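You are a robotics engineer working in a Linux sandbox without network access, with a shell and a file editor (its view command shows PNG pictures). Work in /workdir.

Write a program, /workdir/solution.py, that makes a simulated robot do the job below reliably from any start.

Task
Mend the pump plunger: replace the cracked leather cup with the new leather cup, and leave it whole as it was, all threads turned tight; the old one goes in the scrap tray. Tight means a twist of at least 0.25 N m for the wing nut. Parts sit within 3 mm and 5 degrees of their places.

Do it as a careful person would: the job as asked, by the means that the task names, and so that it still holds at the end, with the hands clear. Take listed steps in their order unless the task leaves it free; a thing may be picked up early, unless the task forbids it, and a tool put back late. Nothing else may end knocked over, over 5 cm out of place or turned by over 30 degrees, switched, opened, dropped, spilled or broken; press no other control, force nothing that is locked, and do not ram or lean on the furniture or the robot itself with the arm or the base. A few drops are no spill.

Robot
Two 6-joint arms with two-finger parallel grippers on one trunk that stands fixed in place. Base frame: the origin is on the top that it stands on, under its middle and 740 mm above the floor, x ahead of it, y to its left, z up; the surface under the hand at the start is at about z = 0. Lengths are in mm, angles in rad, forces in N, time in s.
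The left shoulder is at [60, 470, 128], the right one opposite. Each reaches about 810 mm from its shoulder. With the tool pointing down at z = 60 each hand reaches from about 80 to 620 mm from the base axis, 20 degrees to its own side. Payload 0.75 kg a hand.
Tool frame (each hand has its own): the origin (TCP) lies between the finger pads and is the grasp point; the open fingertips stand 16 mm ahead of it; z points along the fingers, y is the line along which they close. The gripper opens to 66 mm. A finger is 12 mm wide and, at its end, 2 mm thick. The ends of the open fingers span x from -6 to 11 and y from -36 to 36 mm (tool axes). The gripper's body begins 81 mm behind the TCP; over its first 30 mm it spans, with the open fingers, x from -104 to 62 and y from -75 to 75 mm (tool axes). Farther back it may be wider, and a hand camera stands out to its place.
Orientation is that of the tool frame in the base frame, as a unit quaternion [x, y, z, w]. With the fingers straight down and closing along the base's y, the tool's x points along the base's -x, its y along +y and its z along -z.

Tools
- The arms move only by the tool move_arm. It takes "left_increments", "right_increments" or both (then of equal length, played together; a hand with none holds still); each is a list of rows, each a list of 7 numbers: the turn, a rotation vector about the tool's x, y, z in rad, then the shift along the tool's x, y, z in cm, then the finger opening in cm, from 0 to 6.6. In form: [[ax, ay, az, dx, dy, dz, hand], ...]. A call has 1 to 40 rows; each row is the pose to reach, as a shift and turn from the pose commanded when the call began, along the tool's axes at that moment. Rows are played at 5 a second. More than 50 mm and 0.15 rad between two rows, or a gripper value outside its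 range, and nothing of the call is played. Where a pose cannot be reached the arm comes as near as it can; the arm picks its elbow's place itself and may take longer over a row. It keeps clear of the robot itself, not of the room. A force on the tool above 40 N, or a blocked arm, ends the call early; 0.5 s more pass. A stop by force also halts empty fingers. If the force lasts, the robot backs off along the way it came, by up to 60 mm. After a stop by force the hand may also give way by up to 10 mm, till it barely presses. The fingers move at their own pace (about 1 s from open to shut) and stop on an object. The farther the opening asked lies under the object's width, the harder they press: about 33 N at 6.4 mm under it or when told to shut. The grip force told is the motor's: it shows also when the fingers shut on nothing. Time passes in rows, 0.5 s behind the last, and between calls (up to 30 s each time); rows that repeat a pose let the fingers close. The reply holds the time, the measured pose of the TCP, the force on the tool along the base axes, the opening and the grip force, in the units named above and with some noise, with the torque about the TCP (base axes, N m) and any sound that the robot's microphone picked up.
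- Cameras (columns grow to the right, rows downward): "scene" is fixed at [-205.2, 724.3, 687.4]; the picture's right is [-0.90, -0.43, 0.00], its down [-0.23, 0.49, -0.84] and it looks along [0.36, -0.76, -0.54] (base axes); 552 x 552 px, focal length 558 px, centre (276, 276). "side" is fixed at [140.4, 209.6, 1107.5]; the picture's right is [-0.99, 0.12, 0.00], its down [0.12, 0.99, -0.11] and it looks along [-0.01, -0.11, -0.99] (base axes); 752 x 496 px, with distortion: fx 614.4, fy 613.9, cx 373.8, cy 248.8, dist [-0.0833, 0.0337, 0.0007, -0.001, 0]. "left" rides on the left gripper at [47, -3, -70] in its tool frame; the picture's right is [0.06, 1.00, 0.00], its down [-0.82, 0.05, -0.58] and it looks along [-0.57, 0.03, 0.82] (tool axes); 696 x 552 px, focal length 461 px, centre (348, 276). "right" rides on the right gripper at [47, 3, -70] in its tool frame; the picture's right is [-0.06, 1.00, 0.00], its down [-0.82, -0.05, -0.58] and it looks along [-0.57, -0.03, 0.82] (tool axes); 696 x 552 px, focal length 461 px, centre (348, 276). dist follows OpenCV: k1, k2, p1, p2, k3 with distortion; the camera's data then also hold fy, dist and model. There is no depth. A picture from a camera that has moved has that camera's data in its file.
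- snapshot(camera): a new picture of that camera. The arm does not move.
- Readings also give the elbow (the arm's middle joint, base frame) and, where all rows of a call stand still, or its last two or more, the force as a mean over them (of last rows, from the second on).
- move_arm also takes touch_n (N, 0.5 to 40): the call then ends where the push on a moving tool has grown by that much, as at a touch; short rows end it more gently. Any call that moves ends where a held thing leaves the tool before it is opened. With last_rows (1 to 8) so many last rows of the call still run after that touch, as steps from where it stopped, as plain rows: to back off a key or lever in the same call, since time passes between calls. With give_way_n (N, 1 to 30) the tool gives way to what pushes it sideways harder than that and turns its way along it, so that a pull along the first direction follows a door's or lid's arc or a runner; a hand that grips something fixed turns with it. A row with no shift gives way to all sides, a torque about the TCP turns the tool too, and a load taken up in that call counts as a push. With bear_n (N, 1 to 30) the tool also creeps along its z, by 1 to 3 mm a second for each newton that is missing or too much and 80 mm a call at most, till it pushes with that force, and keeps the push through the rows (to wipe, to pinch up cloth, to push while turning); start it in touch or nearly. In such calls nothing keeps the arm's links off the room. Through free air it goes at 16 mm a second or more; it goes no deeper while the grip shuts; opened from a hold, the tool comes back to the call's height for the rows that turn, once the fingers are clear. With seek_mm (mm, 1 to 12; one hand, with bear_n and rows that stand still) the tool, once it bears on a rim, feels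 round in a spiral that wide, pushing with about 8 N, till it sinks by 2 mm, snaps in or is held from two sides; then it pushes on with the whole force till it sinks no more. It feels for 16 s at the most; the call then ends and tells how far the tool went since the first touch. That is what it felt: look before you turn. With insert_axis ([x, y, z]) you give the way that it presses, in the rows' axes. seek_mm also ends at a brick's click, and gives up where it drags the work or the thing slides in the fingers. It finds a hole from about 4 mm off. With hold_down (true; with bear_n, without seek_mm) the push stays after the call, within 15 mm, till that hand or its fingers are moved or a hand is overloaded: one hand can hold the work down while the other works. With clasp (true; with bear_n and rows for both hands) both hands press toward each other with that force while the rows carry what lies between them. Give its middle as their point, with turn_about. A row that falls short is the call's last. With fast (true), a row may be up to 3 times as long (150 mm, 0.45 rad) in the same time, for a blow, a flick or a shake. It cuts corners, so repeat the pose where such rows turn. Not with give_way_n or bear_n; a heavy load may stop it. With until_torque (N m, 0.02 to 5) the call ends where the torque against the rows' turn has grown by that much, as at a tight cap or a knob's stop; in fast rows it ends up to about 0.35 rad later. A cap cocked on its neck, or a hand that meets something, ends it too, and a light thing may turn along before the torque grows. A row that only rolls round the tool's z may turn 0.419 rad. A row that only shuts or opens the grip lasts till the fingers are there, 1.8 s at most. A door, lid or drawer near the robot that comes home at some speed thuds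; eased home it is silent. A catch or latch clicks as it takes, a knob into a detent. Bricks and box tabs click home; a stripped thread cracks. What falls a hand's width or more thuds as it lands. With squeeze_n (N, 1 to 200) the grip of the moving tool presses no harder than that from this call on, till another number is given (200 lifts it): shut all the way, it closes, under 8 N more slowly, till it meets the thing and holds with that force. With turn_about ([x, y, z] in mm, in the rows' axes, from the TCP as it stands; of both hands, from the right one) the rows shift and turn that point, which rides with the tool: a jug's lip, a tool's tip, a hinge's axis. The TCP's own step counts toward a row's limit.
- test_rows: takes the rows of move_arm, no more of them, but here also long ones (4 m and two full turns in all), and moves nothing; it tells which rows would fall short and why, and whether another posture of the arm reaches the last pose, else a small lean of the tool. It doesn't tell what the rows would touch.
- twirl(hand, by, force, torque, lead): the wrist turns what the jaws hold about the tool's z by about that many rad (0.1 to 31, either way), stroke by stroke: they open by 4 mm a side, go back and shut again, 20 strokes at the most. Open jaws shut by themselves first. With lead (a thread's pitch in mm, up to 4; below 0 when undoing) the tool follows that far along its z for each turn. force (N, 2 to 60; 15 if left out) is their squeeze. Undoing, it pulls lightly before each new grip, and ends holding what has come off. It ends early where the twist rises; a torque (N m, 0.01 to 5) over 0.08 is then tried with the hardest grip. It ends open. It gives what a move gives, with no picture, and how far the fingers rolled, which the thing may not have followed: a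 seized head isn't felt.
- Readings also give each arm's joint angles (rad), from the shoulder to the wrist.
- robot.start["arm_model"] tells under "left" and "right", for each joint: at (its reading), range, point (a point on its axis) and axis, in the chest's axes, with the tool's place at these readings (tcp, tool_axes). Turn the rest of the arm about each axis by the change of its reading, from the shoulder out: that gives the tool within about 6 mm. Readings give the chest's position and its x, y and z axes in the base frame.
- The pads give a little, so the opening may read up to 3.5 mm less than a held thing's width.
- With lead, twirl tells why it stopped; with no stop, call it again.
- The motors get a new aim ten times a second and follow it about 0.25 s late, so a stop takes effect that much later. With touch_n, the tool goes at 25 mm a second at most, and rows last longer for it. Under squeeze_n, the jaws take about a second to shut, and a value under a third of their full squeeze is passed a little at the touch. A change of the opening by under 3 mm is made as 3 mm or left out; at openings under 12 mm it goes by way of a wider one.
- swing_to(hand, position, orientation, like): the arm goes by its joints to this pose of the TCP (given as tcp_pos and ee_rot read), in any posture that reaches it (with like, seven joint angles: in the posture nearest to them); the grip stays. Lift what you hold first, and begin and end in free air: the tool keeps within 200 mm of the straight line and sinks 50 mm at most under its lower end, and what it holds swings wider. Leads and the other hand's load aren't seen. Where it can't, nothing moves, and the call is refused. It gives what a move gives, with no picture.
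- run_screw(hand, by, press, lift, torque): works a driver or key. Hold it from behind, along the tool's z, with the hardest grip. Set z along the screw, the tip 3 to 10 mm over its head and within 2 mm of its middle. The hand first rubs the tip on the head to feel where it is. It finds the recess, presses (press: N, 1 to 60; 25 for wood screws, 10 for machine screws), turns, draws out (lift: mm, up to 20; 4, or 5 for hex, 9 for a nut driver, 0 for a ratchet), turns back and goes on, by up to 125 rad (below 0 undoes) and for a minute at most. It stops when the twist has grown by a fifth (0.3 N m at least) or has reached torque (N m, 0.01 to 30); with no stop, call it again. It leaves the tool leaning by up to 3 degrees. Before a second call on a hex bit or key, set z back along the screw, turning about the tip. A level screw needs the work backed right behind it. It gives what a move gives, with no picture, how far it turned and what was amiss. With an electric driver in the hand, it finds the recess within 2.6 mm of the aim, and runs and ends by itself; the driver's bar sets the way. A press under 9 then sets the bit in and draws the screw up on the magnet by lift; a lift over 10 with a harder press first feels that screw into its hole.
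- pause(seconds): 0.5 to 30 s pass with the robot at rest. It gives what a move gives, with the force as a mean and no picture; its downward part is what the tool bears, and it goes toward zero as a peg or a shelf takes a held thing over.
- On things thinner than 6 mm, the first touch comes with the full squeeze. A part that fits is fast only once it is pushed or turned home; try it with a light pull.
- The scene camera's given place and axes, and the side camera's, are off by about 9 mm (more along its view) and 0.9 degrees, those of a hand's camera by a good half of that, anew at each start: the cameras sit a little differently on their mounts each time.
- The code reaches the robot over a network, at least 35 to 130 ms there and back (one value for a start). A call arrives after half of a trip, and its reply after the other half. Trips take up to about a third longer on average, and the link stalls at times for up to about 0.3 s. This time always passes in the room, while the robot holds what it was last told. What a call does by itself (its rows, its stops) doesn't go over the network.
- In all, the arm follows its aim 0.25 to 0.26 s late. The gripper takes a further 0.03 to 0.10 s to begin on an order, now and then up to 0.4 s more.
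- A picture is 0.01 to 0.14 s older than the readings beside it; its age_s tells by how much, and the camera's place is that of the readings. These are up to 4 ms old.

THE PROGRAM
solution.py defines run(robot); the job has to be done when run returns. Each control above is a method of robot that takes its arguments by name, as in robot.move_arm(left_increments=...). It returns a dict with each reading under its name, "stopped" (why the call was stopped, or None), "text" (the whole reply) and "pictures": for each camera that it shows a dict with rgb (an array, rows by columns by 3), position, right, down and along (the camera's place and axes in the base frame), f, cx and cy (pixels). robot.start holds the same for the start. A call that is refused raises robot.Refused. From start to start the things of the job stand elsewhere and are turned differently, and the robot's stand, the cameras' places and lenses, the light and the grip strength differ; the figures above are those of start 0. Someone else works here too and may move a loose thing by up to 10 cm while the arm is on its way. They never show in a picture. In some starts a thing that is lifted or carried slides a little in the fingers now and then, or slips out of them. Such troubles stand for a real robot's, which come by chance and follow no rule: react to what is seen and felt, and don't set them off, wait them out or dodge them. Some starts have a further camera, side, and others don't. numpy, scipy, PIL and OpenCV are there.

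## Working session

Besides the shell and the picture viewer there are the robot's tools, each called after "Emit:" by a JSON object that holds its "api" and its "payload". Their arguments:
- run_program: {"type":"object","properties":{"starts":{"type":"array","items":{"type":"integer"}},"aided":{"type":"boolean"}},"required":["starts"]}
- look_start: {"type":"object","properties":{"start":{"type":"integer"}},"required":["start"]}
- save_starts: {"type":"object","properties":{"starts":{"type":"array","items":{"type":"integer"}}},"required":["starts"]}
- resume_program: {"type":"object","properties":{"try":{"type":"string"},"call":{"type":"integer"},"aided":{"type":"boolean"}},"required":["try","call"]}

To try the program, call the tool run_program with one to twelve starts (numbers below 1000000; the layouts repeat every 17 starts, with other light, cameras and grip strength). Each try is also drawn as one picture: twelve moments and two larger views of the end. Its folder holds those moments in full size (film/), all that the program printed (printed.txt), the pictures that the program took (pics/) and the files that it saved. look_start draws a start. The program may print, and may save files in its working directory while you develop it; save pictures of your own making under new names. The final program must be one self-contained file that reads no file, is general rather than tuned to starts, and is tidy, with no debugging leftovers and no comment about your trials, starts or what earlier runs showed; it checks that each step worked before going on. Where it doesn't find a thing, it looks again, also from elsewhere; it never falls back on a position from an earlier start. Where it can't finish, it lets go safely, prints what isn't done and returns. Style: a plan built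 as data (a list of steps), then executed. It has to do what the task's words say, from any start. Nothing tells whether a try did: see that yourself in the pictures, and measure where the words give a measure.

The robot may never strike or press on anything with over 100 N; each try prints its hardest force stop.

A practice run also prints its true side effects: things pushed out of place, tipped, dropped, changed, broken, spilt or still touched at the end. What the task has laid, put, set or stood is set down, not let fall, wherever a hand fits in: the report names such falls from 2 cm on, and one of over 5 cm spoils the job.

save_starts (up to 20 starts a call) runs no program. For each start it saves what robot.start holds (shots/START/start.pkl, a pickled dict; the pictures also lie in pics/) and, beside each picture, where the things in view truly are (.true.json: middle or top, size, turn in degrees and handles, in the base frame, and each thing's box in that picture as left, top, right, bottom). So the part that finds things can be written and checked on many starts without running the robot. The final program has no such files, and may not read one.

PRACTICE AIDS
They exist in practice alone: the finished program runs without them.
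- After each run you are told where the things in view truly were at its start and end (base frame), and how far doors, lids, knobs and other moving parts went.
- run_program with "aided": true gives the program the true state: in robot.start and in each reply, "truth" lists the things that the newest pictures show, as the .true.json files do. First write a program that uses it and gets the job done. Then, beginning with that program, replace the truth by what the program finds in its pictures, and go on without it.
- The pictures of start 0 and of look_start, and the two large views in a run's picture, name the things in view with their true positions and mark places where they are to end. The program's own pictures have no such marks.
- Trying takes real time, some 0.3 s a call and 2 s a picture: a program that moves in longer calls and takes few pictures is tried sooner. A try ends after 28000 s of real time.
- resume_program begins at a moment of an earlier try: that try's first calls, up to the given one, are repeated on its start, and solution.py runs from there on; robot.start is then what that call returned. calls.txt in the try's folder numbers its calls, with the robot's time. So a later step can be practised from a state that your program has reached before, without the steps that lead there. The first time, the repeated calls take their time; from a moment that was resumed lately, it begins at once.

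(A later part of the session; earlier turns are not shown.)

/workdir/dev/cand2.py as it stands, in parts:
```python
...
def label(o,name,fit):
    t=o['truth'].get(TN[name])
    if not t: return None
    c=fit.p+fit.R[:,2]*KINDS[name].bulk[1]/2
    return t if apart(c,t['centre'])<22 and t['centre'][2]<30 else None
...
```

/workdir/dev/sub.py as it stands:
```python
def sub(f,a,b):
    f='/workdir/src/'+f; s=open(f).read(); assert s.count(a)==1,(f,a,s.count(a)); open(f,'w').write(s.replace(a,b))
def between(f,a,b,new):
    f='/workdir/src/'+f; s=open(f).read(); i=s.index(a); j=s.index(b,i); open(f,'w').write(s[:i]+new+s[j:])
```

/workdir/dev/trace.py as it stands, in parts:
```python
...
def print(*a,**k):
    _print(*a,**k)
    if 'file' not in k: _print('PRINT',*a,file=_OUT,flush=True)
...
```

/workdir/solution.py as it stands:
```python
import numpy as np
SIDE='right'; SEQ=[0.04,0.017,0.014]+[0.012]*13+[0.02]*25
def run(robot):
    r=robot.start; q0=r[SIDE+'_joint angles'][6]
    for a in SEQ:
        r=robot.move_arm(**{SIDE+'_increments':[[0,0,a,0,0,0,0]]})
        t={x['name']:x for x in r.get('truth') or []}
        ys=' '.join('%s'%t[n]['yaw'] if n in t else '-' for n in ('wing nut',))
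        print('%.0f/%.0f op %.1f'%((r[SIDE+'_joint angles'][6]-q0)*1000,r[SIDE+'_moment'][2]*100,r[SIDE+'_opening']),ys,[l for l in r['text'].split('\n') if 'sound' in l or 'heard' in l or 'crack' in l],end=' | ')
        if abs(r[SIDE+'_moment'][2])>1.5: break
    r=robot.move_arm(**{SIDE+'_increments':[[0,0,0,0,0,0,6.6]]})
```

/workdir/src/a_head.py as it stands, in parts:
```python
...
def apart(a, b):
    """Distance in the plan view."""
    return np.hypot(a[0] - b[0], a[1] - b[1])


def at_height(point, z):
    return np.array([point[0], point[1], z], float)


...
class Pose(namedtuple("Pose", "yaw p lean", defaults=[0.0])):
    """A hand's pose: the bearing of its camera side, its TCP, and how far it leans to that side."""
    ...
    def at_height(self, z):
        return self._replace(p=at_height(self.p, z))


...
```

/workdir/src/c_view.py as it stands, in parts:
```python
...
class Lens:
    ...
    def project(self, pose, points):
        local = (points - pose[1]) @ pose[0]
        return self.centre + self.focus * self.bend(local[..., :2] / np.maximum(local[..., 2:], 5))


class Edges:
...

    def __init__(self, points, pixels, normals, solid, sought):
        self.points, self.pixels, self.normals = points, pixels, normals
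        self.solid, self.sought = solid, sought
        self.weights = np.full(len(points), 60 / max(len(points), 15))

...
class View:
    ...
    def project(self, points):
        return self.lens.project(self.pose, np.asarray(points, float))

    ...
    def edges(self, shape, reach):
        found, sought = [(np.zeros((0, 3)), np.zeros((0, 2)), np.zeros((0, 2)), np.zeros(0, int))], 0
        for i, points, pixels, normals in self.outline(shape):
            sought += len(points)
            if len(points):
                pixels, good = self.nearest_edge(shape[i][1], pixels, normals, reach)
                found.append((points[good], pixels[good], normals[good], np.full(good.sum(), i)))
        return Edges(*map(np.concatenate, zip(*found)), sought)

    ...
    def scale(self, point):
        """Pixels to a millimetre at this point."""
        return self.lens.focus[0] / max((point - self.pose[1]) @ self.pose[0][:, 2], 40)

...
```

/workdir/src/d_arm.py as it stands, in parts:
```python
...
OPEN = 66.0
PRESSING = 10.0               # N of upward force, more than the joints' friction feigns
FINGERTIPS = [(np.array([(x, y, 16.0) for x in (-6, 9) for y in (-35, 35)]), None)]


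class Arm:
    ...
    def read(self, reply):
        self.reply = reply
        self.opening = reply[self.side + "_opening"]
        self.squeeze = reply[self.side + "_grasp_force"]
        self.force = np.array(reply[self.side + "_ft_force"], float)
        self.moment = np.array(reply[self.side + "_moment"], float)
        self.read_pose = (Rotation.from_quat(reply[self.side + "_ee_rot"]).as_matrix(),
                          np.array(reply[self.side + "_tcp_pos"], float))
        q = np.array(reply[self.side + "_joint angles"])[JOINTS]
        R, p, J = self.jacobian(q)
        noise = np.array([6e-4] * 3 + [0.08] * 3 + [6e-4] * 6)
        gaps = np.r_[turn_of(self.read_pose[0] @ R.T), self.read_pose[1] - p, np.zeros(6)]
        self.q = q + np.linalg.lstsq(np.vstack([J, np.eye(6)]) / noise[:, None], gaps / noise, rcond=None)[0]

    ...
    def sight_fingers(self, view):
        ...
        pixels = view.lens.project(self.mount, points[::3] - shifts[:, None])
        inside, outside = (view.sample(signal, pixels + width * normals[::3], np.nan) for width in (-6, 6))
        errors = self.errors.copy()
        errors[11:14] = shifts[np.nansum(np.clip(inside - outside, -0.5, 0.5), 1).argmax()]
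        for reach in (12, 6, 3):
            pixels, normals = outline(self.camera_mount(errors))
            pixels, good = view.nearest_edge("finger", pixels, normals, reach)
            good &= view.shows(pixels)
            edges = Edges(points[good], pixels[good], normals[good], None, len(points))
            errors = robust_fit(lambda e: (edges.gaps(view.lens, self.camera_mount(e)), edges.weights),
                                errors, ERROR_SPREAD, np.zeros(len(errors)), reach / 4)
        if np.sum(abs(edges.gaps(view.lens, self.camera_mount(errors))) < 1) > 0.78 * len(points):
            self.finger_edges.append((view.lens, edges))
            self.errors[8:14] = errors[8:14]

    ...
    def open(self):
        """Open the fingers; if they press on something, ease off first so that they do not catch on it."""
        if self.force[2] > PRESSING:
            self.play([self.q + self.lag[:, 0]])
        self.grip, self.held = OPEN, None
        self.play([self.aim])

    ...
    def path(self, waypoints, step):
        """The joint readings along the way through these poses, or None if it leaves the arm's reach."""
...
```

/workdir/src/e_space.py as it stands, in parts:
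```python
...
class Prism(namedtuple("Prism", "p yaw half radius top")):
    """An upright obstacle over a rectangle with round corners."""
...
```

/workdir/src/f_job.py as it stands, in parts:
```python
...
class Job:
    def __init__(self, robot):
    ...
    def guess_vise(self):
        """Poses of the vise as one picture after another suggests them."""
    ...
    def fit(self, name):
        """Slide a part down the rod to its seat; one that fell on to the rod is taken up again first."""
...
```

```bash
cd /workdir; cat src/e_space.py; cat dev/mk.sh dev/noside.py
```

```text
# ---------------------------------------------------------------- the room for the arms

GRIP_HEIGHT = 18.5    # of the TCP over a part's underside; the fingertips end just above that
HOVER = 62.0          # of the TCP over the table, to look at a part before gripping it
OVER_ROD = 212.0      # of the TCP, with a held part clear of the stud
HIGH = 325.0          # of the TCP, clear of all that stands on the table
ROLLS = np.arange(-165, 166, 15) * DEG


class Prism(namedtuple("Prism", "p yaw half radius top")):
    """An upright obstacle over a rectangle with round corners."""

    def gaps(self, points):
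        local = abs((points[..., :2] - self.p[:2]) @ turn(UP * self.yaw)[:2, :2]) - self.half
        side = np.linalg.norm(np.maximum(local, 0), axis=-1) - self.radius
        above = points[..., 2] - self.top
        return np.where((side > 0) & (above > 0), np.hypot(side, above), np.maximum(side, above))


def post(p, radius, top):
    return Prism(p, 0.0, (0, 0), radius, top)


def vise_prisms(vise):
    bounds = [(points.min(0), points.max(0)) for points, _ in VISE]
    return [Prism(vise.p + vise.R @ (low + high) / 2, vise.yaw, (high - low)[:2] / 2, 2, high[2] + 2) for low, high in bounds]


def tray_prisms(tray):
    walls = [Prism(tray.p + tray.R[:, i] * side * (72, 57)[i], tray.yaw, (72 * i, 57 * (1 - i)), 4, 28)
             for i in (0, 1) for side in (-1, 1)]
    return [Prism(tray.p, tray.yaw, (72, 57), 0, -100), *walls]


class Space:
    """Known things as prisms, and all else on the table as cells that no picture has shown empty."""

    CELL = 10.0
    CORNER = np.array([-500.0, -800.0, 0.0])
    SIZE = (131, 161, 29)

    def __init__(self, arms):
        self.floor = self.CORNER + self.CELL * np.dstack([*np.indices(self.SIZE[:2]), np.zeros(self.SIZE[:2])])
        self.empty = np.zeros(self.SIZE, bool)
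        self.known = np.zeros(self.SIZE[:2], bool)
        self.arms = arms
        self.things = {}
        self.shunned = []
        self.distance = None
        self.put("mast", post(np.zeros(3), 55, 80), post(np.zeros(3), 28, 1000))
        for arm in arms:
            self.put(arm.side + " base", post(arm.shoulder, 110, 20), post(arm.shoulder, 92, 170))
            outside = arm.shoulder - [0, arm.inward * 1130, 0]
            self.things["the unseen room on the " + arm.side] = [Prism(outside, 0.0, (2000, 0), 1000, 2000)]

    def put(self, name, *prisms):
        """Note a thing that has stood on the table all along, and so explains the cells there."""
        self.things[name] = prisms
        for prism in prisms:
            self.known |= prism.gaps(self.floor - UP * 1000) < 25
        self.distance = None

    def carve(self, view):
        """Cells through which the picture shows the table are empty."""
        index = np.nonzero(~self.empty)
        points = self.CORNER + self.CELL * np.transpose(index)
        pixels = view.project(points)
        wood = cv2.erode(view.colours["wood"] * (view.hidden == 0), np.ones((5, 5), np.uint8))
        self.empty[index] = ((points - view.pose[1]) @ view.pose[0][:, 2] > 30) & (view.sample(wood, pixels) > 0.5)
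        self.distance = None

    def bare(self):
        """The table's top, where a picture has shown it free."""
        labels = ndimage.label(ndimage.binary_opening(self.empty[..., 0], np.ones((3, 3))))[0]
        return (labels > 0) & np.isin(labels, labels[self.known])

    def unknown(self):
        """Cells over the table that may belong to something else; what has a small foot is taken to be low."""
        bare, table = self.bare(), np.zeros(self.SIZE[:2], np.uint8)
        if bare.any():
            cv2.fillConvexPoly(table, cv2.convexHull(np.argwhere(bare.T).astype(np.int32)), 1)
        feet = ndimage.label(ndimage.binary_opening((table > 0) & ~self.empty[..., 0] & ~self.known, np.ones((3, 3))))[0]
        tallest = (feet > 0) * (4 + 1.2 * np.sqrt(np.bincount(feet.ravel())[feet]))
        return (np.arange(self.SIZE[2]) < tallest[..., None]) & ~self.empty

    def prisms(self, ignore):
        arms = [Prism((arm.shoulder + arm.position) / 2, bearing(arm.position - arm.shoulder),
                      (apart(arm.shoulder, arm.position) / 2, 0), 70, 700) for arm in self.arms if arm not in ignore]
        return arms + [prism for name, prisms in self.things.items() if name not in ignore for prism in prisms]

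    def gaps(self, balls, ignore=()):
        """How far each ball (x, y, z, radius) is from the nearest obstacle."""
        if self.distance is None:
            solid = self.unknown()
            self.distance = ndimage.distance_transform_edt(~solid) if solid.any() else np.full(self.SIZE, 99.0)
        index = np.moveaxis((balls[..., :3] - self.CORNER) / self.CELL, -1, 0)
        level = ndimage.map_coordinates(self.distance, index, order=1, mode="nearest")
        gaps = self.CELL * np.hypot(level, np.maximum(index[2] - self.SIZE[2] + 1, 0))
        return np.min([gaps] + [prism.gaps(balls) for prism in self.prisms(ignore)], 0) - balls[..., 3]

    def occupied(self, p):
        """Whether the vise or the robot stands on this place."""
        return any(prism.gaps(at_height(p, 0)) < 0 for name, prisms in self.things.items()
                   if name == "vise" or name.endswith(("mast", "base")) for prism in prisms[:1])

    def clearances(self, arm, poses, ignore=()):
        """For each pose, how far the hand and how far the links behind it keep from everything."""
        gaps = self.gaps(np.array([arm.body(*pose) for pose in poses]), (arm, *ignore))
        return np.column_stack([gaps[:, :len(HAND)].min(1), gaps[:, len(HAND):].min(1)])

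    def rank(self, arm, place, poses, costs=0.0):
        """These poses for working at one place, each with its clearance: roomy ones with little roll first."""
        here = [name for name, prisms in self.things.items()
                if name in ("rod", *KINDS) and prisms[0].gaps(at_height(place, 0)) <= 0]
        gaps = self.clearances(arm, poses, here + self.arms)
        rolls = np.array([abs(arm.roll(pose.yaw, pose.p)) for pose in poses])
        slants = np.array([abs(arm.orientation(*pose)[2, 1]) for pose in poses])
        room = np.minimum(gaps[:, 0], 30) + np.minimum(gaps, 0) @ [25, 10]
        order = np.argsort(costs - room + 3 * rolls + 200 * slants + 1e4 * (rolls > MOST_ROLL))
        return [(poses[i], gaps[i].min()) for i in order]

    def best_pose(self, arm, p):
        """(pose, clearance) of an upright hand at p."""
        return self.rank(arm, p, [Pose(arm.yaw_for(roll, p), p) for roll in ROLLS])[0]

    def route(self, arm, goal, *onward):
        """Waypoints of the shortest clear way up, across and down to the goal, if the arm can take it and go on."""
        start = arm.pose
        roll = (arm.roll(start.yaw, start.p) + arm.roll(goal.yaw, goal.p)) / 2
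        across = heading(bearing(goal.p - start.p) + np.pi / 2)
        routes = []
        for level in sorted({max(start.p[2], goal.p[2], z) for z in (130 * (apart(start.p, goal.p) > 40), 220, 325)}):
            for aside in (0, 80, -80, 170, -170):
                middle = at_height((start.p + goal.p) / 2 + aside * across, level)
                first, last = (Pose(yaw, at_height(p, level), lean * (level < p[2] + 50)) for yaw, p, lean in (start, goal))
                waypoints = [first, Pose(arm.yaw_for(roll, middle), middle, (first.lean + last.lean) / 2), last, goal]
                poses = [start] + arm.poses(waypoints, 25)
                gaps = self.clearances(arm, poses)
                steps = np.linalg.norm(np.diff([pose.p for pose in poses], axis=0), axis=1)
                gone = np.r_[0, np.cumsum(steps)][:, None]
                wanted = np.minimum(30, np.minimum(gaps[0] + gone / 3, gaps[-1] + (gone[-1] - gone) / 3))
                strain = max(arm.strain(pose.p) for pose in poses)
                routes.append((steps.sum() + 40 * (wanted - gaps).max(0).sum() + 5 * strain, waypoints))
        routes.sort(key=lambda route: route[0])
        good = [waypoints for cost, waypoints in routes[:6] if cost < routes[0][0] + 600]
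        return next((waypoints for waypoints in good if arm.can_follow([*waypoints, *onward])), None)

    def lookout(self, arm, near):
        """A place high over the table, near a point, where the hand has room to turn all round."""
        places = self.floor[::4, ::4].reshape(-1, 3) + UP * HIGH
        room = self.gaps(np.c_[places + UP * 112, np.full(len(places), 115)], self.arms)
        costs = [apart(p, near) + 5 * arm.strain(p) for p in places] - 10 * np.minimum(room, 30)
        return places[costs.argmin()]

    def parking(self, arms, near):
        """A bare place near a point, with room for the hand of each of these arms; more if it has to lean."""
        ample = 160 if any(arm.held and arm.hold.tilt < 160 * DEG for arm in arms) else 80
        room = ndimage.distance_transform_edt(self.bare() | self.known & ~self.unknown()[..., 0]) * self.CELL
        room = np.min([room] + [prism.gaps(self.floor) for prism in self.prisms(arms)], 0)
        cost = np.linalg.norm(self.floor - at_height(near, 0), axis=2) - 3 * np.minimum(room, ample)
        for arm in arms:
            reach = np.linalg.norm(self.floor - at_height(arm.shoulder, 0), axis=2)
            cost += 4 * np.maximum(reach - 480, 0) + 4 * np.maximum(230 - reach, 0) + 1e4 * (reach > 580)
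        for place in self.shunned:
            cost += 1e4 * (np.linalg.norm(self.floor - place, axis=2) < 60)
        cost += 1e4 * ((room < 45) | ~ndimage.binary_erosion(self.bare(), iterations=3))
        while cost.min() < 5e3:
            place = self.floor[np.unravel_index(cost.argmin(), cost.shape)]
            if all(self.best_pose(arm, place + UP * GRIP_HEIGHT)[1] > 15 for arm in arms):
                return place
            cost += 1e4 * (np.linalg.norm(self.floor - place, axis=2) < 25)
        raise Trouble("no free place on the table")

#!/bin/bash
cd /workdir; cat src/*.py dev/devlog.py "$@" > solution.py; python3 -c "import ast;ast.parse(open('solution.py').read())"
# practice only: behave as if there were no side camera
_spy_init=Spy.__init__
def _spy_init2(s,robot):
    _spy_init(s,robot); s.start=dict(s.start); s.start['pictures']={k:v for k,v in s.start['pictures'].items() if k!='side'}
Spy.__init__=_spy_init2
```

```bash
cd /workdir; python - <<'E'
import sys; sys.path.insert(0,'dev')
from sub import sub
sub('d_arm.py','''        """Open the fingers; if they press on something, ease off first so that they do not catch on it."""
        if self.force[2] > PRESSING:''','''        """Open the fingers; if they press on something or twist it, ease off first so that they do not catch on it."""
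        if self.force[2] > PRESSING or abs(self.moment[2]) > TWISTING:''')
sub('d_arm.py','''more than the joints' friction feigns
''','''more than the joints' friction feigns
TWISTING = 0.25               # N m about the vertical, likewise
''')
E
grep -n "twist_wings\|def tighten" src/f_job.py; cat dev/slips.py; python dev/slips.py 15 2>&1 | cut -c1-220 | tail -50
```

```text
456:    def twist_wings(self, arm):
577:    def tighten(self):
581:            twist = self.twist_wings(arm)
"""natural slips in all recorded runs"""
import glob,pickle,sys,numpy as np,re
for d in sorted(glob.glob('/workdir/runs/0[1-9]*')):
    if int(d.split('/')[-1][:3])<int(sys.argv[1]): continue
    try: rec=pickle.load(open(d+'/rec.pkl','rb')); txt=open(d+'/out.txt').read()
    except Exception: continue
    m=re.search(r'cal \w+ n 3.*Fit\(\[ *([-\d.]+) +([-\d.]+)',txt); V=np.array([float(m[1]),float(m[2]),0]) if m else np.zeros(3)
    for i,(n,kw,r) in enumerate(rec):
        if 'left the tool' in (r.get('stopped') or ''):
            side='left' if 'left hand' in r['stopped'] else 'right'; rows=kw[side+'_increments']
            m=re.search(r'#\d+-%d .*TROUBLE the (.*) left'%i,txt); name=m[1] if m else '?'
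            p0=next(np.array(x[2][side+'_tcp_pos']) for x in rec[i-1::-1] if side+'_tcp_pos' in x[2]); p=np.array(r[side+'_tcp_pos'])
            key={'new cup':'new leather','cracked cup':'cracked'}.get(name,name)
            t=next((t for x in rec[i+1:i+25] for t in x[2].get('truth') or [] if key in t['name']),None)
            print(d.split('/')[-1],i,name,r['stopped'].split('(')[0][8:],'of',len(rows),'from',(p0-V).round().astype(int),'at',(p-V).round().astype(int),'' if not t else '-> %s %s'%((np.array(t['centre'])-V).round().astype(int),t['tilt']))
017_start3 75 wing nut in row 4  of 5 from [ -4   6 184] at [ -4   6 208] -> [ -7   1 173] 0
017_start3 123 follower plate in row 6  of 11 from [ -4   6 138] at [ -4   6 180] -> [ -8   1 130] 0
017_start3 261 wing nut in row 4  of 5 from [ -4   7 183] at [ -3   5 209] -> [ -7   1 172] 0
017_start4 77 wing nut in row 4  of 5 from [  2   6 186] at [  3   7 208] -> [  8  -2 173] 0
018_start4 236 wing nut in row 7  of 40 from [  70 -118   64] at [  68 -118  221] -> [  92 -188   10] 100
019_start10 308 ? in row 1  of 1 from [ 13  -3 176] at [ 13  -3 174] 
019_start12 208 collar in row 7  of 7 from [  10 -193   18] at [  10 -194   64] -> [  16 -208    6] 0
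019_start16 78 wing nut in row 14  of 14 from [  2   0 211] at [-111  -79   63] -> [-108  -81   13] 0
019_start8 101 collar in row 15  of 15 from [  4  -9 207] at [ -95 -177   68] -> [-166 -212    6] 0
024_start2 276 wing nut in row 5  of 20 from [  9 138  62] at [  9 139 167] -> [  1 133  13] 0
024_start2 295 wing nut in row 7  of 7 from [  4 134  17] at [  6 134  62] -> [ 27 162   9] 125
025_start2 276 ? in row 5  of 20 from [166 234  62] at [166 235 167] 
025_start2 295 ? in row 7  of 7 from [160 229  17] at [163 229  62] 
026_start20 101 collar in row 6  of 9 from [ -4   8 156] at [ -4   7 190] -> [ -8   1 144] 0
026_start22 207 cracked cup in row 7  of 13 from [ -6  -3 121] at [ -6  -2 169] -> [ -4   0 113] 0
027_start200 86 wing nut in row 26  of 34 from [ -6   0 210] at [  54 -129  285] 
027_start203 91 right arm met something (stopped in row 4 (right hand): the held thing in row 4  of 4 from [ -1  -1 186] at [ -2  -1 196] 
027_start203 268 wing nut in row 4  of 16 from [-106  -74   62] at [-105  -74  159] 
027_start207 291 wing nut in row 5  of 6 from [ -2   8 179] at [ -2   8 207] 
027_start209 109 collar in row 16  of 18 from [ -6   0 210] at [ 130 -166  102] 
027_start209 133 collar in row 7  of 7 from [ 130 -168   17] at [ 130 -168   61] 
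027_start209 299 wing nut in row 7  of 7 from [-108   59   17] at [-108   59   57] 
027_start209 377 wing nut in row 19  of 21 from [  26 -136   60] at [  52 -139   62] 
027_start210 103 collar in row 19  of 20 from [  4   6 211] at [ 93 141  95] 
027_start210 275 collar in row 6  of 7 from [151 119  18] at [151 119  58] 
027_start211 79 wing nut in row 6  of 16 from [  6  -3 210] at [  41 -101  218] 
028_start211 79 ? in row 6  of 16 from [186 -25 210] at [ 221 -123  218] 
029_start22 107 collar in row 7  of 8 from [ -6   0 155] at [ -6   1 208] -> [ -6   0 144] 0
029_start22 153 collar in row 6  of 7 from [ 126 -157   18] at [ 124 -156   58] -> [ 124 -155    6] 0
032_start16 399 collar in row 6  of 8 from [ 118 -106   15] at [ 118 -107   46] -> [117 -98   6] 0
033_start19 142 wing nut in row 3  of 7 from [152 129  22] at [152 130  38] -> [178 134  10] 100
033_start23 343 follower plate in row 7  of 7 from [212 120  19] at [213 120  64] -> [211 120   8] 0
033_start25 186 wing nut in row 3  of 7 from [-89  47  18] at [-89  48  36] -> [-92  76  10] 100
033_start25 216 wing nut in row 4  of 7 from [-81  72  15] at [-80  71  34] -> [-110   57   13] 0
036_start19 142 ? in row 3  of 7 from [310 223  22] at [310 224  38] 
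037_start1004 125 collar in row 13  of 16 from [  2 -10 208] at [  80 -118  135] 
037_start1006 127 follower plate in row 6  of 22 from [ -4   6 210] at [ 23   6 326] 
037_start1007 244 collar in row 6  of 7 from [  42 -218   17] at [  42 -218   60] 
037_start1010 135 follower plate in row 5  of 11 from [  6  -3 138] at [  7  -1 169] 
```

```bash
cd /workdir; cat src/*.py > /tmp/final.py; python - <<'E'
import ast,re,collections
s=open('/tmp/final.py').read(); t=ast.parse(s)
for i,l in enumerate(s.split('\n'),1):
    if len(l)>120: print(i,len(l),l.strip()[:140])
words=collections.Counter(re.findall(r'[A-Za-z_]\w*',re.sub(r'"""[\s\S]*?"""|#.*','',s)))
names=set()
for n in ast.walk(t):
    if isinstance(n,(ast.FunctionDef,ast.ClassDef)): names.add(n.name)
    if isinstance(n,ast.Name) and isinstance(n.ctx,ast.Store): names.add(n.id)
    if isinstance(n,ast.Attribute) and isinstance(n.ctx,ast.Store): names.add(n.attr)
    if isinstance(n,ast.alias): names.add(n.asname or n.name)
print('once:',[n for n in names if words[n]<2])
# attributes stored but never loaded
st={n.attr for n in ast.walk(t) if isinstance(n,ast.Attribute) and isinstance(n.ctx,ast.Store)}
ld={n.attr for n in ast.walk(t) if isinstance(n,ast.Attribute) and isinstance(n.ctx,ast.Load)}
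print('attrs unused',st-ld)
for f in ast.walk(t):
    if isinstance(f,ast.FunctionDef):
        stv={n.id for n in ast.walk(f) if isinstance(n,ast.Name) and isinstance(n.ctx,ast.Store)}|{a.arg for a in f.args.args}
        ldv={n.id for n in ast.walk(f) if isinstance(n,ast.Name) and isinstance(n.ctx,ast.Load)}
        u=stv-ldv-{'_','self'}
        if u: print(f.name,u)
E
grep -n "#" /tmp/final.py | grep -v "# --" | cut -c1-170
```

```text
289 123 cv2.circle(self.hidden, self.project(centre).astype(int).tolist(), int(radius * self.scale(centre)), 1, -1)
548 123 self.upper, self.fore, self.hand = np.linalg.norm(np.diff([*self.points[[1, 2, 4]], self.tool[1]], axis=0), axis=1)
954 126 return [Prism(vise.p + vise.R @ (low + high) / 2, vise.yaw, (high - low)[:2] / 2, 2, high[2] + 2) for low, high in bounds]
1010 121 feet = ndimage.label(ndimage.binary_opening((table > 0) & ~self.empty[..., 0] & ~self.known, np.ones((3, 3))))[0]
1063 124 first, last = (Pose(yaw, at_height(p, level), lean * (level < p[2] + 50)) for yaw, p, lean in (start, goal))
1558 122 """Grip the nut by its wing tips and turn in small steps till the twist is high or falls off; returns its peak."""
1589 121 guess = next((fit for fit in self.guess_vise() if sum(apart(fit.p, p) < 30 for p in self.false_vises) < 2), None)
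once: []
attrs unused {'solid', 'reply'}
112:# A shape is a list of convex solids (points, colour), lowest first. The colour names the
113:# picture signal that rises into the solid; a "rim" is any edge, and None only hides others.
148:# A part: its shape, the colour, radius and height of the patch by which it is spotted, its
149:# radius and height, the heights of its bore's mouth and of its seat on the rod, the force
150:# to grip it with, the openings that then tell of a proper hold, and the other ways
151:# it can lie, as a tilt and a turn about its own axis in degrees.
167:WING_TIPS = 19.4      # their height on the nut
174:# The vise in its own frame: the plunger rod at the origin, x toward the handle.
516:# Spread of an arm's unknown errors: joint offsets, sag of shoulder and elbow
517:# per N m, turn and shift of the camera's mount, shift of the whole arm.
520:# Balls (x, y, z, radius) in the tool frame that cover the open hand and the way of its fingertips.
526:LEAN_RANGE = (-0.65, 0.92)    # a quarter turn in which the hand's body stays off the table
528:PRESSING = 10.0               # N of upward force, more than the joints' friction feigns
529:TWISTING = 0.25               # N m about the vertical, likewise
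931:GRIP_HEIGHT = 18.5    # of the TCP over a part's underside; the fingertips end just above that
932:HOVER = 62.0          # of the TCP over the table, to look at a part before gripping it
933:OVER_ROD = 212.0      # of the TCP, with a held part clear of the stud
934:HIGH = 325.0          # of the TCP, clear of all that stands on the table
1106:TIGHT = 0.45          # N m beyond the wrist's friction: the 0.25 asked for, with a margin
1297:        if name == OLD_CUP and fit.upside_down:    # scrap may lie either way up
1398:            if name == NUT:    # by the hub it cannot be righted, but fetched out of a corner
```

```bash
cd /workdir; grep -n "solid\b" src/c_view.py src/d_arm.py src/f_job.py | cut -c1-150; grep -n "Edges(" src/*.py dev/trace.py; grep -n "\.reply" src/*.py dev/*.py | cut -c1-140; python - <<'E'
import sys; sys.path.insert(0,'dev')
from sub import sub
sub('c_view.py','''                cv2.circle(self.hidden, self.project(centre).astype(int).tolist(), int(radius * self.scale(centre)), 1, -1)
''','''                pixel = self.project(centre).astype(int).tolist()
                cv2.circle(self.hidden, pixel, int(radius * self.scale(centre)), 1, -1)
''')
sub('d_arm.py','''        self.upper, self.fore, self.hand = np.linalg.norm(np.diff([*self.points[[1, 2, 4]], self.tool[1]], axis=0), axis=1)
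''','''        links = np.diff([*self.points[[1, 2, 4]], self.tool[1]], axis=0)
        self.upper, self.fore, self.hand = np.linalg.norm(links, axis=1)
''')
sub('e_space.py','''    return [Prism(vise.p + vise.R @ (low + high) / 2, vise.yaw, (high - low)[:2] / 2, 2, high[2] + 2) for low, high in bounds]
''','''    return [Prism(vise.p + vise.R @ (low + high) / 2, vise.yaw, (high - low)[:2] / 2, 2, high[2] + 2)
            for low, high in bounds]
''')
sub('e_space.py','''        feet = ndimage.label(ndimage.binary_opening((table > 0) & ~self.empty[..., 0] & ~self.known, np.ones((3, 3))))[0]
''','''        covered = (table > 0) & ~self.empty[..., 0] & ~self.known
        feet = ndimage.label(ndimage.binary_opening(covered, np.ones((3, 3))))[0]
''')
sub('e_space.py','''                first, last = (Pose(yaw, at_height(p, level), lean * (level < p[2] + 50)) for yaw, p, lean in (start, goal))
''','''                first, last = (Pose(yaw, at_height(p, level), lean * (level < p[2] + 50))
                               for yaw, p, lean in (start, goal))
''')
sub('f_job.py','''"""Grip the nut by its wing tips and turn in small steps till the twist is high or falls off; returns its peak."""''',
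'''"""Turn the nut by its wing tips in small steps till the twist is high or falls off; returns its peak."""''')
sub('f_job.py','''        guess = next((fit for fit in self.guess_vise() if sum(apart(fit.p, p) < 30 for p in self.false_vises) < 2), None)
''','''        guesses = (fit for fit in self.guess_vise() if sum(apart(fit.p, p) < 30 for p in self.false_vises) < 2)
        guess = next(guesses, None)
''')
sub('c_view.py','''    def __init__(self, points, pixels, normals, solid, sought):
        self.points, self.pixels, self.normals = points, pixels, normals
        self.solid, self.sought = solid, sought
''','''    def __init__(self, points, pixels, normals, sought):
        self.points, self.pixels, self.normals, self.sought = points, pixels, normals, sought
''')
sub('c_view.py','''np.zeros((0, 2)), np.zeros(0, int))], 0''','''np.zeros((0, 2)))], 0''')
sub('c_view.py','''normals[good], np.full(good.sum(), i)))''','''normals[good]))''')
sub('d_arm.py','''normals[good], None, len(points))''','''normals[good], len(points))''')
sub('d_arm.py','''        self.reply = reply
''','')
E
cat dev/devlog.py | head -50
```

```text
src/c_view.py:28:    def __init__(self, points, pixels, normals, solid, sought):
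src/c_view.py:30:        self.solid, self.sought = solid, sought
src/c_view.py:133:        """Visible points of each solid's outline: (solid, points, pixels, normals)."""
src/c_view.py:178:        return Edges(*map(np.concatenate, zip(*found)), sought)
src/d_arm.py:256:            edges = Edges(points[good], pixels[good], normals[good], None, len(points))
src/d_arm.py:188:        self.reply = reply
dev/e6.py:80:        stop=A.reply['stopped']
dev/e8.py:53:        stop=A.reply['stopped']
dev/trace.py:63:    _J[0]=job; log('=== #%d'%job.robot.n,step[0],'t=%s'%max(a.reply['clock'] for a in job.arms)); return _perform(job,step,a

# ================= development only
import pickle as _pk, time as _tm, os as _os
np.set_printoptions(precision=2, suppress=True, linewidth=220)
_OUT=open('out.txt','w'); _REC=[]
REPLAY=None; CAP=900
def log(*a): print(*a,file=_OUT,flush=True)
def _fat(r):
    r=dict(r)
    if r.get('pictures'): r['pictures']={k:{**p,'rgb':cv2.imdecode(p['rgb'],1)} for k,p in r['pictures'].items()}
    return r
class Spy:
    def __init__(s,robot):
        s.r=robot; s.start=robot.start; s.Refused=robot.Refused; s.n=0; s.truth={}; s.old=[]
        if REPLAY:
            s.old=_pk.load(open(REPLAY[0],'rb'))[:REPLAY[1]+1]; s.start=_fat(s.old[0][2])
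        s.keep(s.start); _REC.append(('start',{},s.slim(s.start)))
    def keep(s,r):
        for t in r.get('truth') or []: s.truth[t['name']]=t
    def slim(s,r):
        r=dict(r)
        if r.get('pictures'): r['pictures']={k:{**p,'rgb':cv2.imencode('.png',p['rgb'])[1]} for k,p in r['pictures'].items()}
        return r
    def __getattr__(s,name):
        def f(**kw):
            s.n+=1
            if s.n>len(s.old)+CAP and s.old==[]: raise KeyboardInterrupt('dev cap')
            if s.n<len(s.old):
                assert s.old[s.n][0]==name,('replay differs',s.n,name,s.old[s.n][0])
                r=_fat(s.old[s.n][2])
            else:
                try: r=getattr(s.r,name)(**kw)
                except s.Refused as e: log('#%d REFUSED'%s.n,name,e); raise
            s.keep(r); _REC.append((name,kw,s.slim(r)))
            extra=[l for l in r['text'].split('\n') if not l.startswith(('left_','right_','chest','clock','left joints','right joints','taken','stops so far'))]
            if extra and extra!=['every row is in reach'] or r.get('stopped'): log('#%d'%s.n,name,'t=%s'%r.get('clock'),'|'.join(extra)[:300])
            return r
        return f
    def save(s): _pk.dump(_REC,open('rec.pkl','wb'))
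```

```bash
cd /workdir; sed -i "s/'t=%s'%max(a.reply\['clock'\] for a in job.arms)/'t=%s'%next(r[2]['clock'] for r in _REC[::-1] if 'clock' in r[2])/" dev/trace.py; grep -n "_REC\[::-1\]" dev/trace.py | cut -c1-60; cp -r src old/src_041; cat src/*.py > solution.py; python -c "
import ast,importlib.util
s=importlib.util.spec_from_file_location('s','/workdir/solution.py'); m=importlib.util.module_from_spec(s); s.loader.exec_module(m); print(len(m.PLAN))"; awk 'length>120' solution.py | wc -l; wc -l solution.py; df -h /workdir | tail -1; du -sh runs
```

```text
63:    _J[0]=job; log('=== #%d'%job.robot.n,step[0],'t=%s'%n
15
0
1764 solution.py
/dev/vda        252G  8.5G   73G  11% /
5.8G	runs
```

Emit:
{"api": "run_program", "payload": {"starts": [1012,1013,1014,1015,1016,1017,1018,1019,1020,1021,1022,1023]}}

```text
start 1012: the program ran to its end; ended at 547 s after 378 calls; force stops 0; side effects: none; picture: runs/041_start1012/film.png
truly, at the start (base frame, mm): new leather cup middle [458.0, -53.0, 9.0], turned 63.0 degrees; follower plate middle [184.0, -42.0, 130.0], turned 45.0 degrees; spacer collar middle [184.0, -42.0, 144.0], turned 45.0 degrees; wing nut middle [184.0, -42.0, 163.0], turned 45.0 degrees; cracked leather cup middle [184.0, -42.0, 113.0], turned 45.0 degrees; scrap top [66.0, -196.0, 4.0], turned 64.0 degrees; leaflet middle [170.0, 238.0, 133.0], turned 38.0 degrees; scrap tray middle [66.0, -196.0, 14.0], turned 64.0 degrees
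truly, at the end (base frame, mm): new leather cup middle [184.0, -42.0, 113.0], turned 90.0 degrees; follower plate middle [184.0, -43.0, 130.0], turned 32.0 degrees; spacer collar middle [185.0, -42.0, 144.0], turned 20.0 degrees; wing nut middle [184.0, -42.0, 163.0], turned -171.0 degrees; cracked leather cup middle [72.0, -192.0, 13.0], turned 105.0 degrees; scrap top [66.0, -196.0, 4.0], turned 64.0 degrees; leaflet middle [170.0, 238.0, 133.0], turned 38.0 degrees; scrap tray middle [66.0, -196.0, 14.0], turned 64.0 degrees
The wing nut is tightened with 0.53 N m.
The plunger is mended.

start 1013: the program ran to its end; ended at 543 s after 385 calls; force stops 0; side effects: none; picture: runs/041_start1013/film.png
truly, at the start (base frame, mm): new leather cup middle [309.0, 31.0, 9.0], turned -127.0 degrees; follower plate middle [184.0, -42.0, 130.0], turned 45.0 degrees; spacer collar middle [184.0, -42.0, 144.0], turned 45.0 degrees; wing nut middle [184.0, -42.0, 163.0], turned 45.0 degrees; cracked leather cup middle [184.0, -42.0, 113.0], turned 45.0 degrees; scrap top [90.0, -226.0, 4.0], turned 55.0 degrees; leaflet middle [266.0, 323.0, 133.0], turned 41.0 degrees; scrap tray middle [90.0, -226.0, 14.0], turned 55.0 degrees
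truly, at the end (base frame, mm): new leather cup middle [184.0, -42.0, 113.0], turned -121.0 degrees; follower plate middle [184.0, -43.0, 130.0], turned 51.0 degrees; spacer collar middle [184.0, -42.0, 144.0], turned 49.0 degrees; wing nut middle [184.0, -42.0, 163.0], turned 169.0 degrees; cracked leather cup middle [93.0, -222.0, 13.0], turned 85.0 degrees; scrap top [90.0, -227.0, 4.0], turned 55.0 degrees; leaflet middle [266.0, 323.0, 133.0], turned 41.0 degrees; scrap tray middle [90.0, -227.0, 14.0], turned 55.0 degrees
The wing nut is tightened with 0.48 N m.
The plunger is mended.

start 1014: the program ran to its end; ended at 1804 s after 1098 calls; force stops 0; side effects: none; picture: runs/041_start1014/film.png
truly, at the start (base frame, mm): new leather cup middle [113.0, 76.0, 9.0], turned -123.0 degrees; follower plate middle [255.0, -28.0, 130.0], turned 135.0 degrees; spacer collar middle [255.0, -28.0, 144.0], turned 135.0 degrees; wing nut middle [255.0, -28.0, 163.0], turned 135.0 degrees; cracked leather cup middle [255.0, -28.0, 113.0], turned 135.0 degrees; scrap top [356.0, -174.0, 4.0], turned 101.0 degrees; scrap tray middle [356.0, -174.0, 14.0], turned 101.0 degrees; pipe paste tin middle [141.0, -283.0, 25.0], turned 155.0 degrees; pump grease tin middle [311.0, -396.0, 35.0], turned 155.0 degrees
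truly, at the end (base frame, mm): new leather cup middle [113.0, 76.0, 9.0], turned -123.0 degrees; follower plate middle [255.0, -28.0, 130.0], turned 135.0 degrees; spacer collar middle [255.0, -28.0, 144.0], turned 135.0 degrees; wing nut middle [0.0, -70.0, 10.0], turned 166.0 degrees; cracked leather cup middle [255.0, -28.0, 113.0], turned 135.0 degrees; scrap top [356.0, -174.0, 4.0], turned 101.0 degrees; pipe paste tin middle [141.0, -283.0, 25.0], turned 155.0 degrees; pump grease tin middle [311.0, -396.0, 35.0], turned 155.0 degrees; scrap tray middle [356.0, -174.0, 14.0], turned 101.0 degrees; leaflet middle [-98.0, -143.0, 133.0], turned 134.0 degrees
Trying to unscrew the wing nut: the wing nut left the fingers.
Trying to unscrew the wing nut: there is no room for the right hand at [ 14. -79.  16.].
Trying to unscrew the wing nut: there is no room for the right hand at [ 14. -82.  15.].
Trying to unscrew the wing nut: there is no room for the right hand at [  1. -56.  15.].
Trying to unscrew the wing nut: there is no room for the right hand at [  0. -65.  17.].
Trying to unscrew the wing nut: the wing nut is nowhere to be seen.
Trying to unscrew the wing nut: there is no room for the right hand at [ 26. -73.  21.].
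Trying to unscrew the wing nut: there is no room for the right hand at [ 15. -81.  15.].
Trying to unscrew the wing nut: there is no room for the right hand at [ -3. -73.  18.].
Trying to unscrew the wing nut: there is no room for the right hand at [  1. -63.  15.].
Not done: unscrew the wing nut; lay the wing nut aside; lay the collar aside; lay the follower plate aside; put the cracked cup in the scrap tray; fit the new cup; fit the follower plate; fit the collar; start the wing nut on its thread; run the wing nut down; tighten the wing nut; draw the hands back.

start 1015: the program ran to its end; ended at 506 s after 349 calls; force stops 0; side effects: none; picture: runs/041_start1015/film.png
truly, at the start (base frame, mm): new leather cup middle [259.0, 164.0, 9.0], turned -46.0 degrees; follower plate middle [184.0, -28.0, 130.0], turned 135.0 degrees; spacer collar middle [184.0, -28.0, 144.0], turned 135.0 degrees; wing nut middle [184.0, -28.0, 163.0], turned 135.0 degrees; cracked leather cup middle [184.0, -28.0, 113.0], turned 135.0 degrees; scrap top [417.0, -66.0, 4.0], turned 144.0 degrees; scrap tray middle [417.0, -66.0, 14.0], turned 144.0 degrees; pipe paste tin middle [71.0, -283.0, 25.0], turned 155.0 degrees; pump grease tin middle [240.0, -396.0, 35.0], turned 155.0 degrees
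truly, at the end (base frame, mm): new leather cup middle [184.0, -28.0, 113.0], turned -64.0 degrees; follower plate middle [184.0, -29.0, 130.0], turned 140.0 degrees; spacer collar middle [184.0, -29.0, 144.0], turned 139.0 degrees; wing nut middle [184.0, -28.0, 163.0], turned 12.0 degrees; cracked leather cup middle [415.0, -62.0, 13.0], turned 140.0 degrees; scrap top [417.0, -66.0, 4.0], turned 144.0 degrees; pump grease tin middle [240.0, -396.0, 35.0], turned 155.0 degrees; pipe paste tin middle [71.0, -283.0, 25.0], turned 155.0 degrees; scrap tray middle [417.0, -66.0, 14.0], turned 144.0 degrees
The wing nut is tightened with 0.53 N m.
The plunger is mended.

start 1016: the program ran to its end; ended at 524 s after 361 calls; force stops 0; side effects: none; picture: runs/041_start1016/film.png
truly, at the start (base frame, mm): new leather cup middle [384.0, -307.0, 9.0], turned -121.0 degrees; follower plate middle [240.0, -255.0, 130.0], turned -45.0 degrees; spacer collar middle [240.0, -255.0, 144.0], turned -45.0 degrees; wing nut middle [240.0, -255.0, 163.0], turned -45.0 degrees; cracked leather cup middle [240.0, -255.0, 113.0], turned -45.0 degrees; scrap top [104.0, -140.0, 4.0], turned -33.0 degrees; leaflet middle [589.0, -224.0, 133.0], turned -59.0 degrees; scrap tray middle [104.0, -140.0, 14.0], turned -33.0 degrees
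truly, at the end (base frame, mm): new leather cup middle [240.0, -255.0, 113.0], turned -128.0 degrees; follower plate middle [241.0, -254.0, 130.0], turned -142.0 degrees; spacer collar middle [240.0, -254.0, 144.0], turned -45.0 degrees; wing nut middle [240.0, -255.0, 163.0], turned 136.0 degrees; cracked leather cup middle [112.0, -140.0, 13.0], turned -14.0 degrees; scrap top [104.0, -140.0, 4.0], turned -33.0 degrees; scrap tray middle [104.0, -140.0, 14.0], turned -33.0 degrees; leaflet middle [589.0, -224.0, 133.0], turned -59.0 degrees; pipe paste tin middle [354.0, 0.0, 25.0], turned -25.0 degrees
The wing nut is tightened with 0.48 N m.
The plunger is mended.

start 1017: the program ran to its end; ended at 501 s after 335 calls; force stops 0; side effects: none; picture: runs/041_start1017/film.png
truly, at the start (base frame, mm): new leather cup middle [337.0, 23.0, 9.0], turned 149.0 degrees; follower plate middle [184.0, -42.0, 130.0], turned 45.0 degrees; spacer collar middle [184.0, -42.0, 144.0], turned 45.0 degrees; wing nut middle [184.0, -42.0, 163.0], turned 45.0 degrees; cracked leather cup middle [184.0, -42.0, 113.0], turned 45.0 degrees; scrap top [106.0, -244.0, 4.0], turned 85.0 degrees; leaflet middle [205.0, 250.0, 133.0], turned 31.0 degrees; scrap tray middle [106.0, -244.0, 14.0], turned 85.0 degrees
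truly, at the end (base frame, mm): new leather cup middle [184.0, -43.0, 113.0], turned 162.0 degrees; follower plate middle [184.0, -42.0, 130.0], turned 52.0 degrees; spacer collar middle [184.0, -42.0, 144.0], turned 51.0 degrees; wing nut middle [184.0, -42.0, 163.0], turned -168.0 degrees; cracked leather cup middle [106.0, -243.0, 13.0], turned 5.0 degrees; scrap top [106.0, -244.0, 4.0], turned 85.0 degrees; leaflet middle [205.0, 250.0, 133.0], turned 31.0 degrees; scrap tray middle [106.0, -244.0, 14.0], turned 85.0 degrees
The wing nut is tightened with 0.45 N m.
The plunger is mended.

start 1018: the program ran to its end; ended at 581 s after 389 calls; force stops 0; side effects: none; picture: runs/041_start1018/film.png
truly, at the start (base frame, mm): new leather cup middle [202.0, 96.0, 9.0], turned 10.0 degrees; follower plate middle [184.0, -28.0, 130.0], turned 135.0 degrees; spacer collar middle [184.0, -28.0, 144.0], turned 135.0 degrees; wing nut middle [184.0, -28.0, 163.0], turned 135.0 degrees; cracked leather cup middle [184.0, -28.0, 113.0], turned 135.0 degrees; scrap top [359.0, -87.0, 4.0], turned 131.0 degrees; scrap tray middle [359.0, -87.0, 14.0], turned 131.0 degrees; pipe paste tin middle [71.0, -283.0, 25.0], turned 155.0 degrees; pump grease tin middle [240.0, -396.0, 35.0], turned 155.0 degrees
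truly, at the end (base frame, mm): new leather cup middle [183.0, -28.0, 113.0], turned -11.0 degrees; follower plate middle [184.0, -27.0, 130.0], turned 141.0 degrees; spacer collar middle [183.0, -28.0, 144.0], turned 142.0 degrees; wing nut middle [184.0, -28.0, 163.0], turned 11.0 degrees; cracked leather cup middle [362.0, -89.0, 13.0], turned 129.0 degrees; scrap top [359.0, -87.0, 4.0], turned 131.0 degrees; pump grease tin middle [240.0, -396.0, 35.0], turned 155.0 degrees; pipe paste tin middle [71.0, -283.0, 25.0], turned 155.0 degrees; scrap tray middle [359.0, -87.0, 14.0], turned 131.0 degrees
The wing nut is tightened with 0.48 N m.
The plunger is mended.

start 1019: the program ran to its end; ended at 538 s after 375 calls; force stops 0; side effects: none; picture: runs/041_start1019/film.png
truly, at the start (base frame, mm): new leather cup middle [294.0, -166.0, 9.0], turned 106.0 degrees; follower plate middle [184.0, -42.0, 130.0], turned 45.0 degrees; spacer collar middle [184.0, -42.0, 144.0], turned 45.0 degrees; wing nut middle [184.0, -42.0, 163.0], turned 45.0 degrees; cracked leather cup middle [184.0, -42.0, 113.0], turned 45.0 degrees; scrap top [133.0, -263.0, 4.0], turned 5.0 degrees; leaflet middle [255.0, 277.0, 133.0], turned 32.0 degrees; scrap tray middle [133.0, -263.0, 14.0], turned 5.0 degrees
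truly, at the end (base frame, mm): new leather cup middle [184.0, -43.0, 113.0], turned 127.0 degrees; follower plate middle [184.0, -43.0, 130.0], turned 37.0 degrees; spacer collar middle [184.0, -43.0, 144.0], turned 51.0 degrees; wing nut middle [184.0, -42.0, 163.0], turned -6.0 degrees; cracked leather cup middle [136.0, -261.0, 13.0], turned 42.0 degrees; scrap top [133.0, -263.0, 4.0], turned 5.0 degrees; leaflet middle [255.0, 277.0, 133.0], turned 32.0 degrees; scrap tray middle [133.0, -263.0, 14.0], turned 5.0 degrees
The wing nut is tightened with 0.46 N m.
The plunger is mended.

start 1020: the program ran to its end; ended at 544 s after 379 calls; force stops 0; side effects: none; picture: runs/041_start1020/film.png
truly, at the start (base frame, mm): new leather cup middle [84.0, 110.0, 9.0], turned 133.0 degrees; follower plate middle [184.0, 42.0, 130.0], turned 135.0 degrees; spacer collar middle [184.0, 42.0, 144.0], turned 135.0 degrees; wing nut middle [184.0, 42.0, 163.0], turned 135.0 degrees; cracked leather cup middle [184.0, 42.0, 113.0], turned 135.0 degrees; scrap top [294.0, -137.0, 4.0], turned 121.0 degrees; pump grease tin middle [240.0, -325.0, 35.0], turned 155.0 degrees
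truly, at the end (base frame, mm): new leather cup middle [184.0, 42.0, 113.0], turned 146.0 degrees; follower plate middle [183.0, 43.0, 130.0], turned 121.0 degrees; spacer collar middle [184.0, 42.0, 144.0], turned 57.0 degrees; wing nut middle [184.0, 42.0, 163.0], turned -11.0 degrees; cracked leather cup middle [293.0, -138.0, 13.0], turned 112.0 degrees; scrap top [294.0, -137.0, 4.0], turned 121.0 degrees; pump grease tin middle [240.0, -325.0, 35.0], turned 155.0 degrees; pipe paste tin middle [71.0, -212.0, 25.0], turned 155.0 degrees; scrap tray middle [294.0, -137.0, 14.0], turned 121.0 degrees
The wing nut is tightened with 0.50 N m.
The plunger is mended.

start 1021: the program ran to its end; ended at 517 s after 356 calls; force stops 0; side effects: none; picture: runs/041_start1021/film.png
truly, at the start (base frame, mm): new leather cup middle [100.0, 168.0, 9.0], turned -20.0 degrees; follower plate middle [184.0, -28.0, 130.0], turned 135.0 degrees; spacer collar middle [184.0, -28.0, 144.0], turned 135.0 degrees; wing nut middle [184.0, -28.0, 163.0], turned 135.0 degrees; cracked leather cup middle [184.0, -28.0, 113.0], turned 135.0 degrees; scrap top [365.0, -41.0, 4.0], turned 142.0 degrees; scrap tray middle [365.0, -41.0, 14.0], turned 142.0 degrees; pipe paste tin middle [71.0, -283.0, 25.0], turned 155.0 degrees
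truly, at the end (base frame, mm): new leather cup middle [183.0, -28.0, 113.0], turned -9.0 degrees; follower plate middle [185.0, -28.0, 130.0], turned -138.0 degrees; spacer collar middle [184.0, -28.0, 144.0], turned 141.0 degrees; wing nut middle [184.0, -28.0, 163.0], turned 10.0 degrees; cracked leather cup middle [364.0, -41.0, 13.0], turned 86.0 degrees; scrap top [365.0, -41.0, 4.0], turned 142.0 degrees; pump grease tin middle [240.0, -396.0, 35.0], turned 155.0 degrees; pipe paste tin middle [71.0, -283.0, 25.0], turned 155.0 degrees; scrap tray middle [365.0, -41.0, 14.0], turned 142.0 degrees
The wing nut is tightened with 0.45 N m.
The plunger is mended.

start 1022: the program ran to its end; ended at 587 s after 414 calls; force stops 0; side effects: none; picture: runs/041_start1022/film.png
truly, at the start (base frame, mm): new leather cup middle [105.0, 339.0, 9.0], turned -173.0 degrees; follower plate middle [160.0, 100.0, 130.0], turned 90.0 degrees; spacer collar middle [160.0, 100.0, 144.0], turned 90.0 degrees; wing nut middle [160.0, 100.0, 163.0], turned 90.0 degrees; cracked leather cup middle [160.0, 100.0, 113.0], turned 90.0 degrees; scrap top [206.0, -122.0, 4.0], turned 53.0 degrees
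truly, at the end (base frame, mm): new leather cup middle [160.0, 100.0, 113.0], turned -160.0 degrees; follower plate middle [160.0, 101.0, 130.0], turned 87.0 degrees; spacer collar middle [161.0, 100.0, 144.0], turned 83.0 degrees; wing nut middle [160.0, 100.0, 163.0], turned -138.0 degrees; cracked leather cup middle [202.0, -124.0, 13.0], turned 112.0 degrees; scrap top [206.0, -122.0, 4.0], turned 53.0 degrees; scrap tray middle [206.0, -122.0, 14.0], turned 53.0 degrees; pump grease tin middle [-60.0, -200.0, 35.0], turned 110.0 degrees
The wing nut is tightened with 0.51 N m.
The plunger is mended.

start 1023: the program ran to its end; ended at 638 s after 414 calls; force stops 0; side effects: none; picture: runs/041_start1023/film.png
truly, at the start (base frame, mm): new leather cup middle [144.0, 72.0, 9.0], turned 70.0 degrees; follower plate middle [170.0, 184.0, 130.0], turned -135.0 degrees; spacer collar middle [170.0, 184.0, 144.0], turned -135.0 degrees; wing nut middle [170.0, 184.0, 163.0], turned -135.0 degrees; cracked leather cup middle [170.0, 184.0, 113.0], turned -135.0 degrees; scrap top [268.0, 295.0, 4.0], turned -136.0 degrees; scrap tray middle [268.0, 295.0, 14.0], turned -136.0 degrees; pump grease tin middle [537.0, 240.0, 35.0], turned -115.0 degrees; leaflet middle [201.0, -118.0, 133.0], turned -140.0 degrees
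truly, at the end (base frame, mm): new leather cup middle [169.0, 184.0, 113.0], turned 139.0 degrees; follower plate middle [169.0, 184.0, 130.0], turned -135.0 degrees; spacer collar middle [170.0, 185.0, 144.0], turned -135.0 degrees; wing nut middle [170.0, 184.0, 163.0], turned 25.0 degrees; cracked leather cup middle [271.0, 294.0, 13.0], turned -92.0 degrees; scrap top [268.0, 295.0, 4.0], turned -136.0 degrees; scrap tray middle [268.0, 295.0, 14.0], turned -136.0 degrees; pipe paste tin middle [424.0, 71.0, 25.0], turned -115.0 degrees; pump grease tin middle [537.0, 240.0, 35.0], turned -115.0 degrees; leaflet middle [201.0, -118.0, 133.0], turned -140.0 degrees
Trying to lay the wing nut aside: the wing nut left the fingers.
Trying to start the wing nut on its thread: the wing nut did not go on to the stud.
Trying to start the wing nut on its thread: the wing nut left the fingers.
The wing nut is tightened with 0.45 N m.
The plunger is mended.
```

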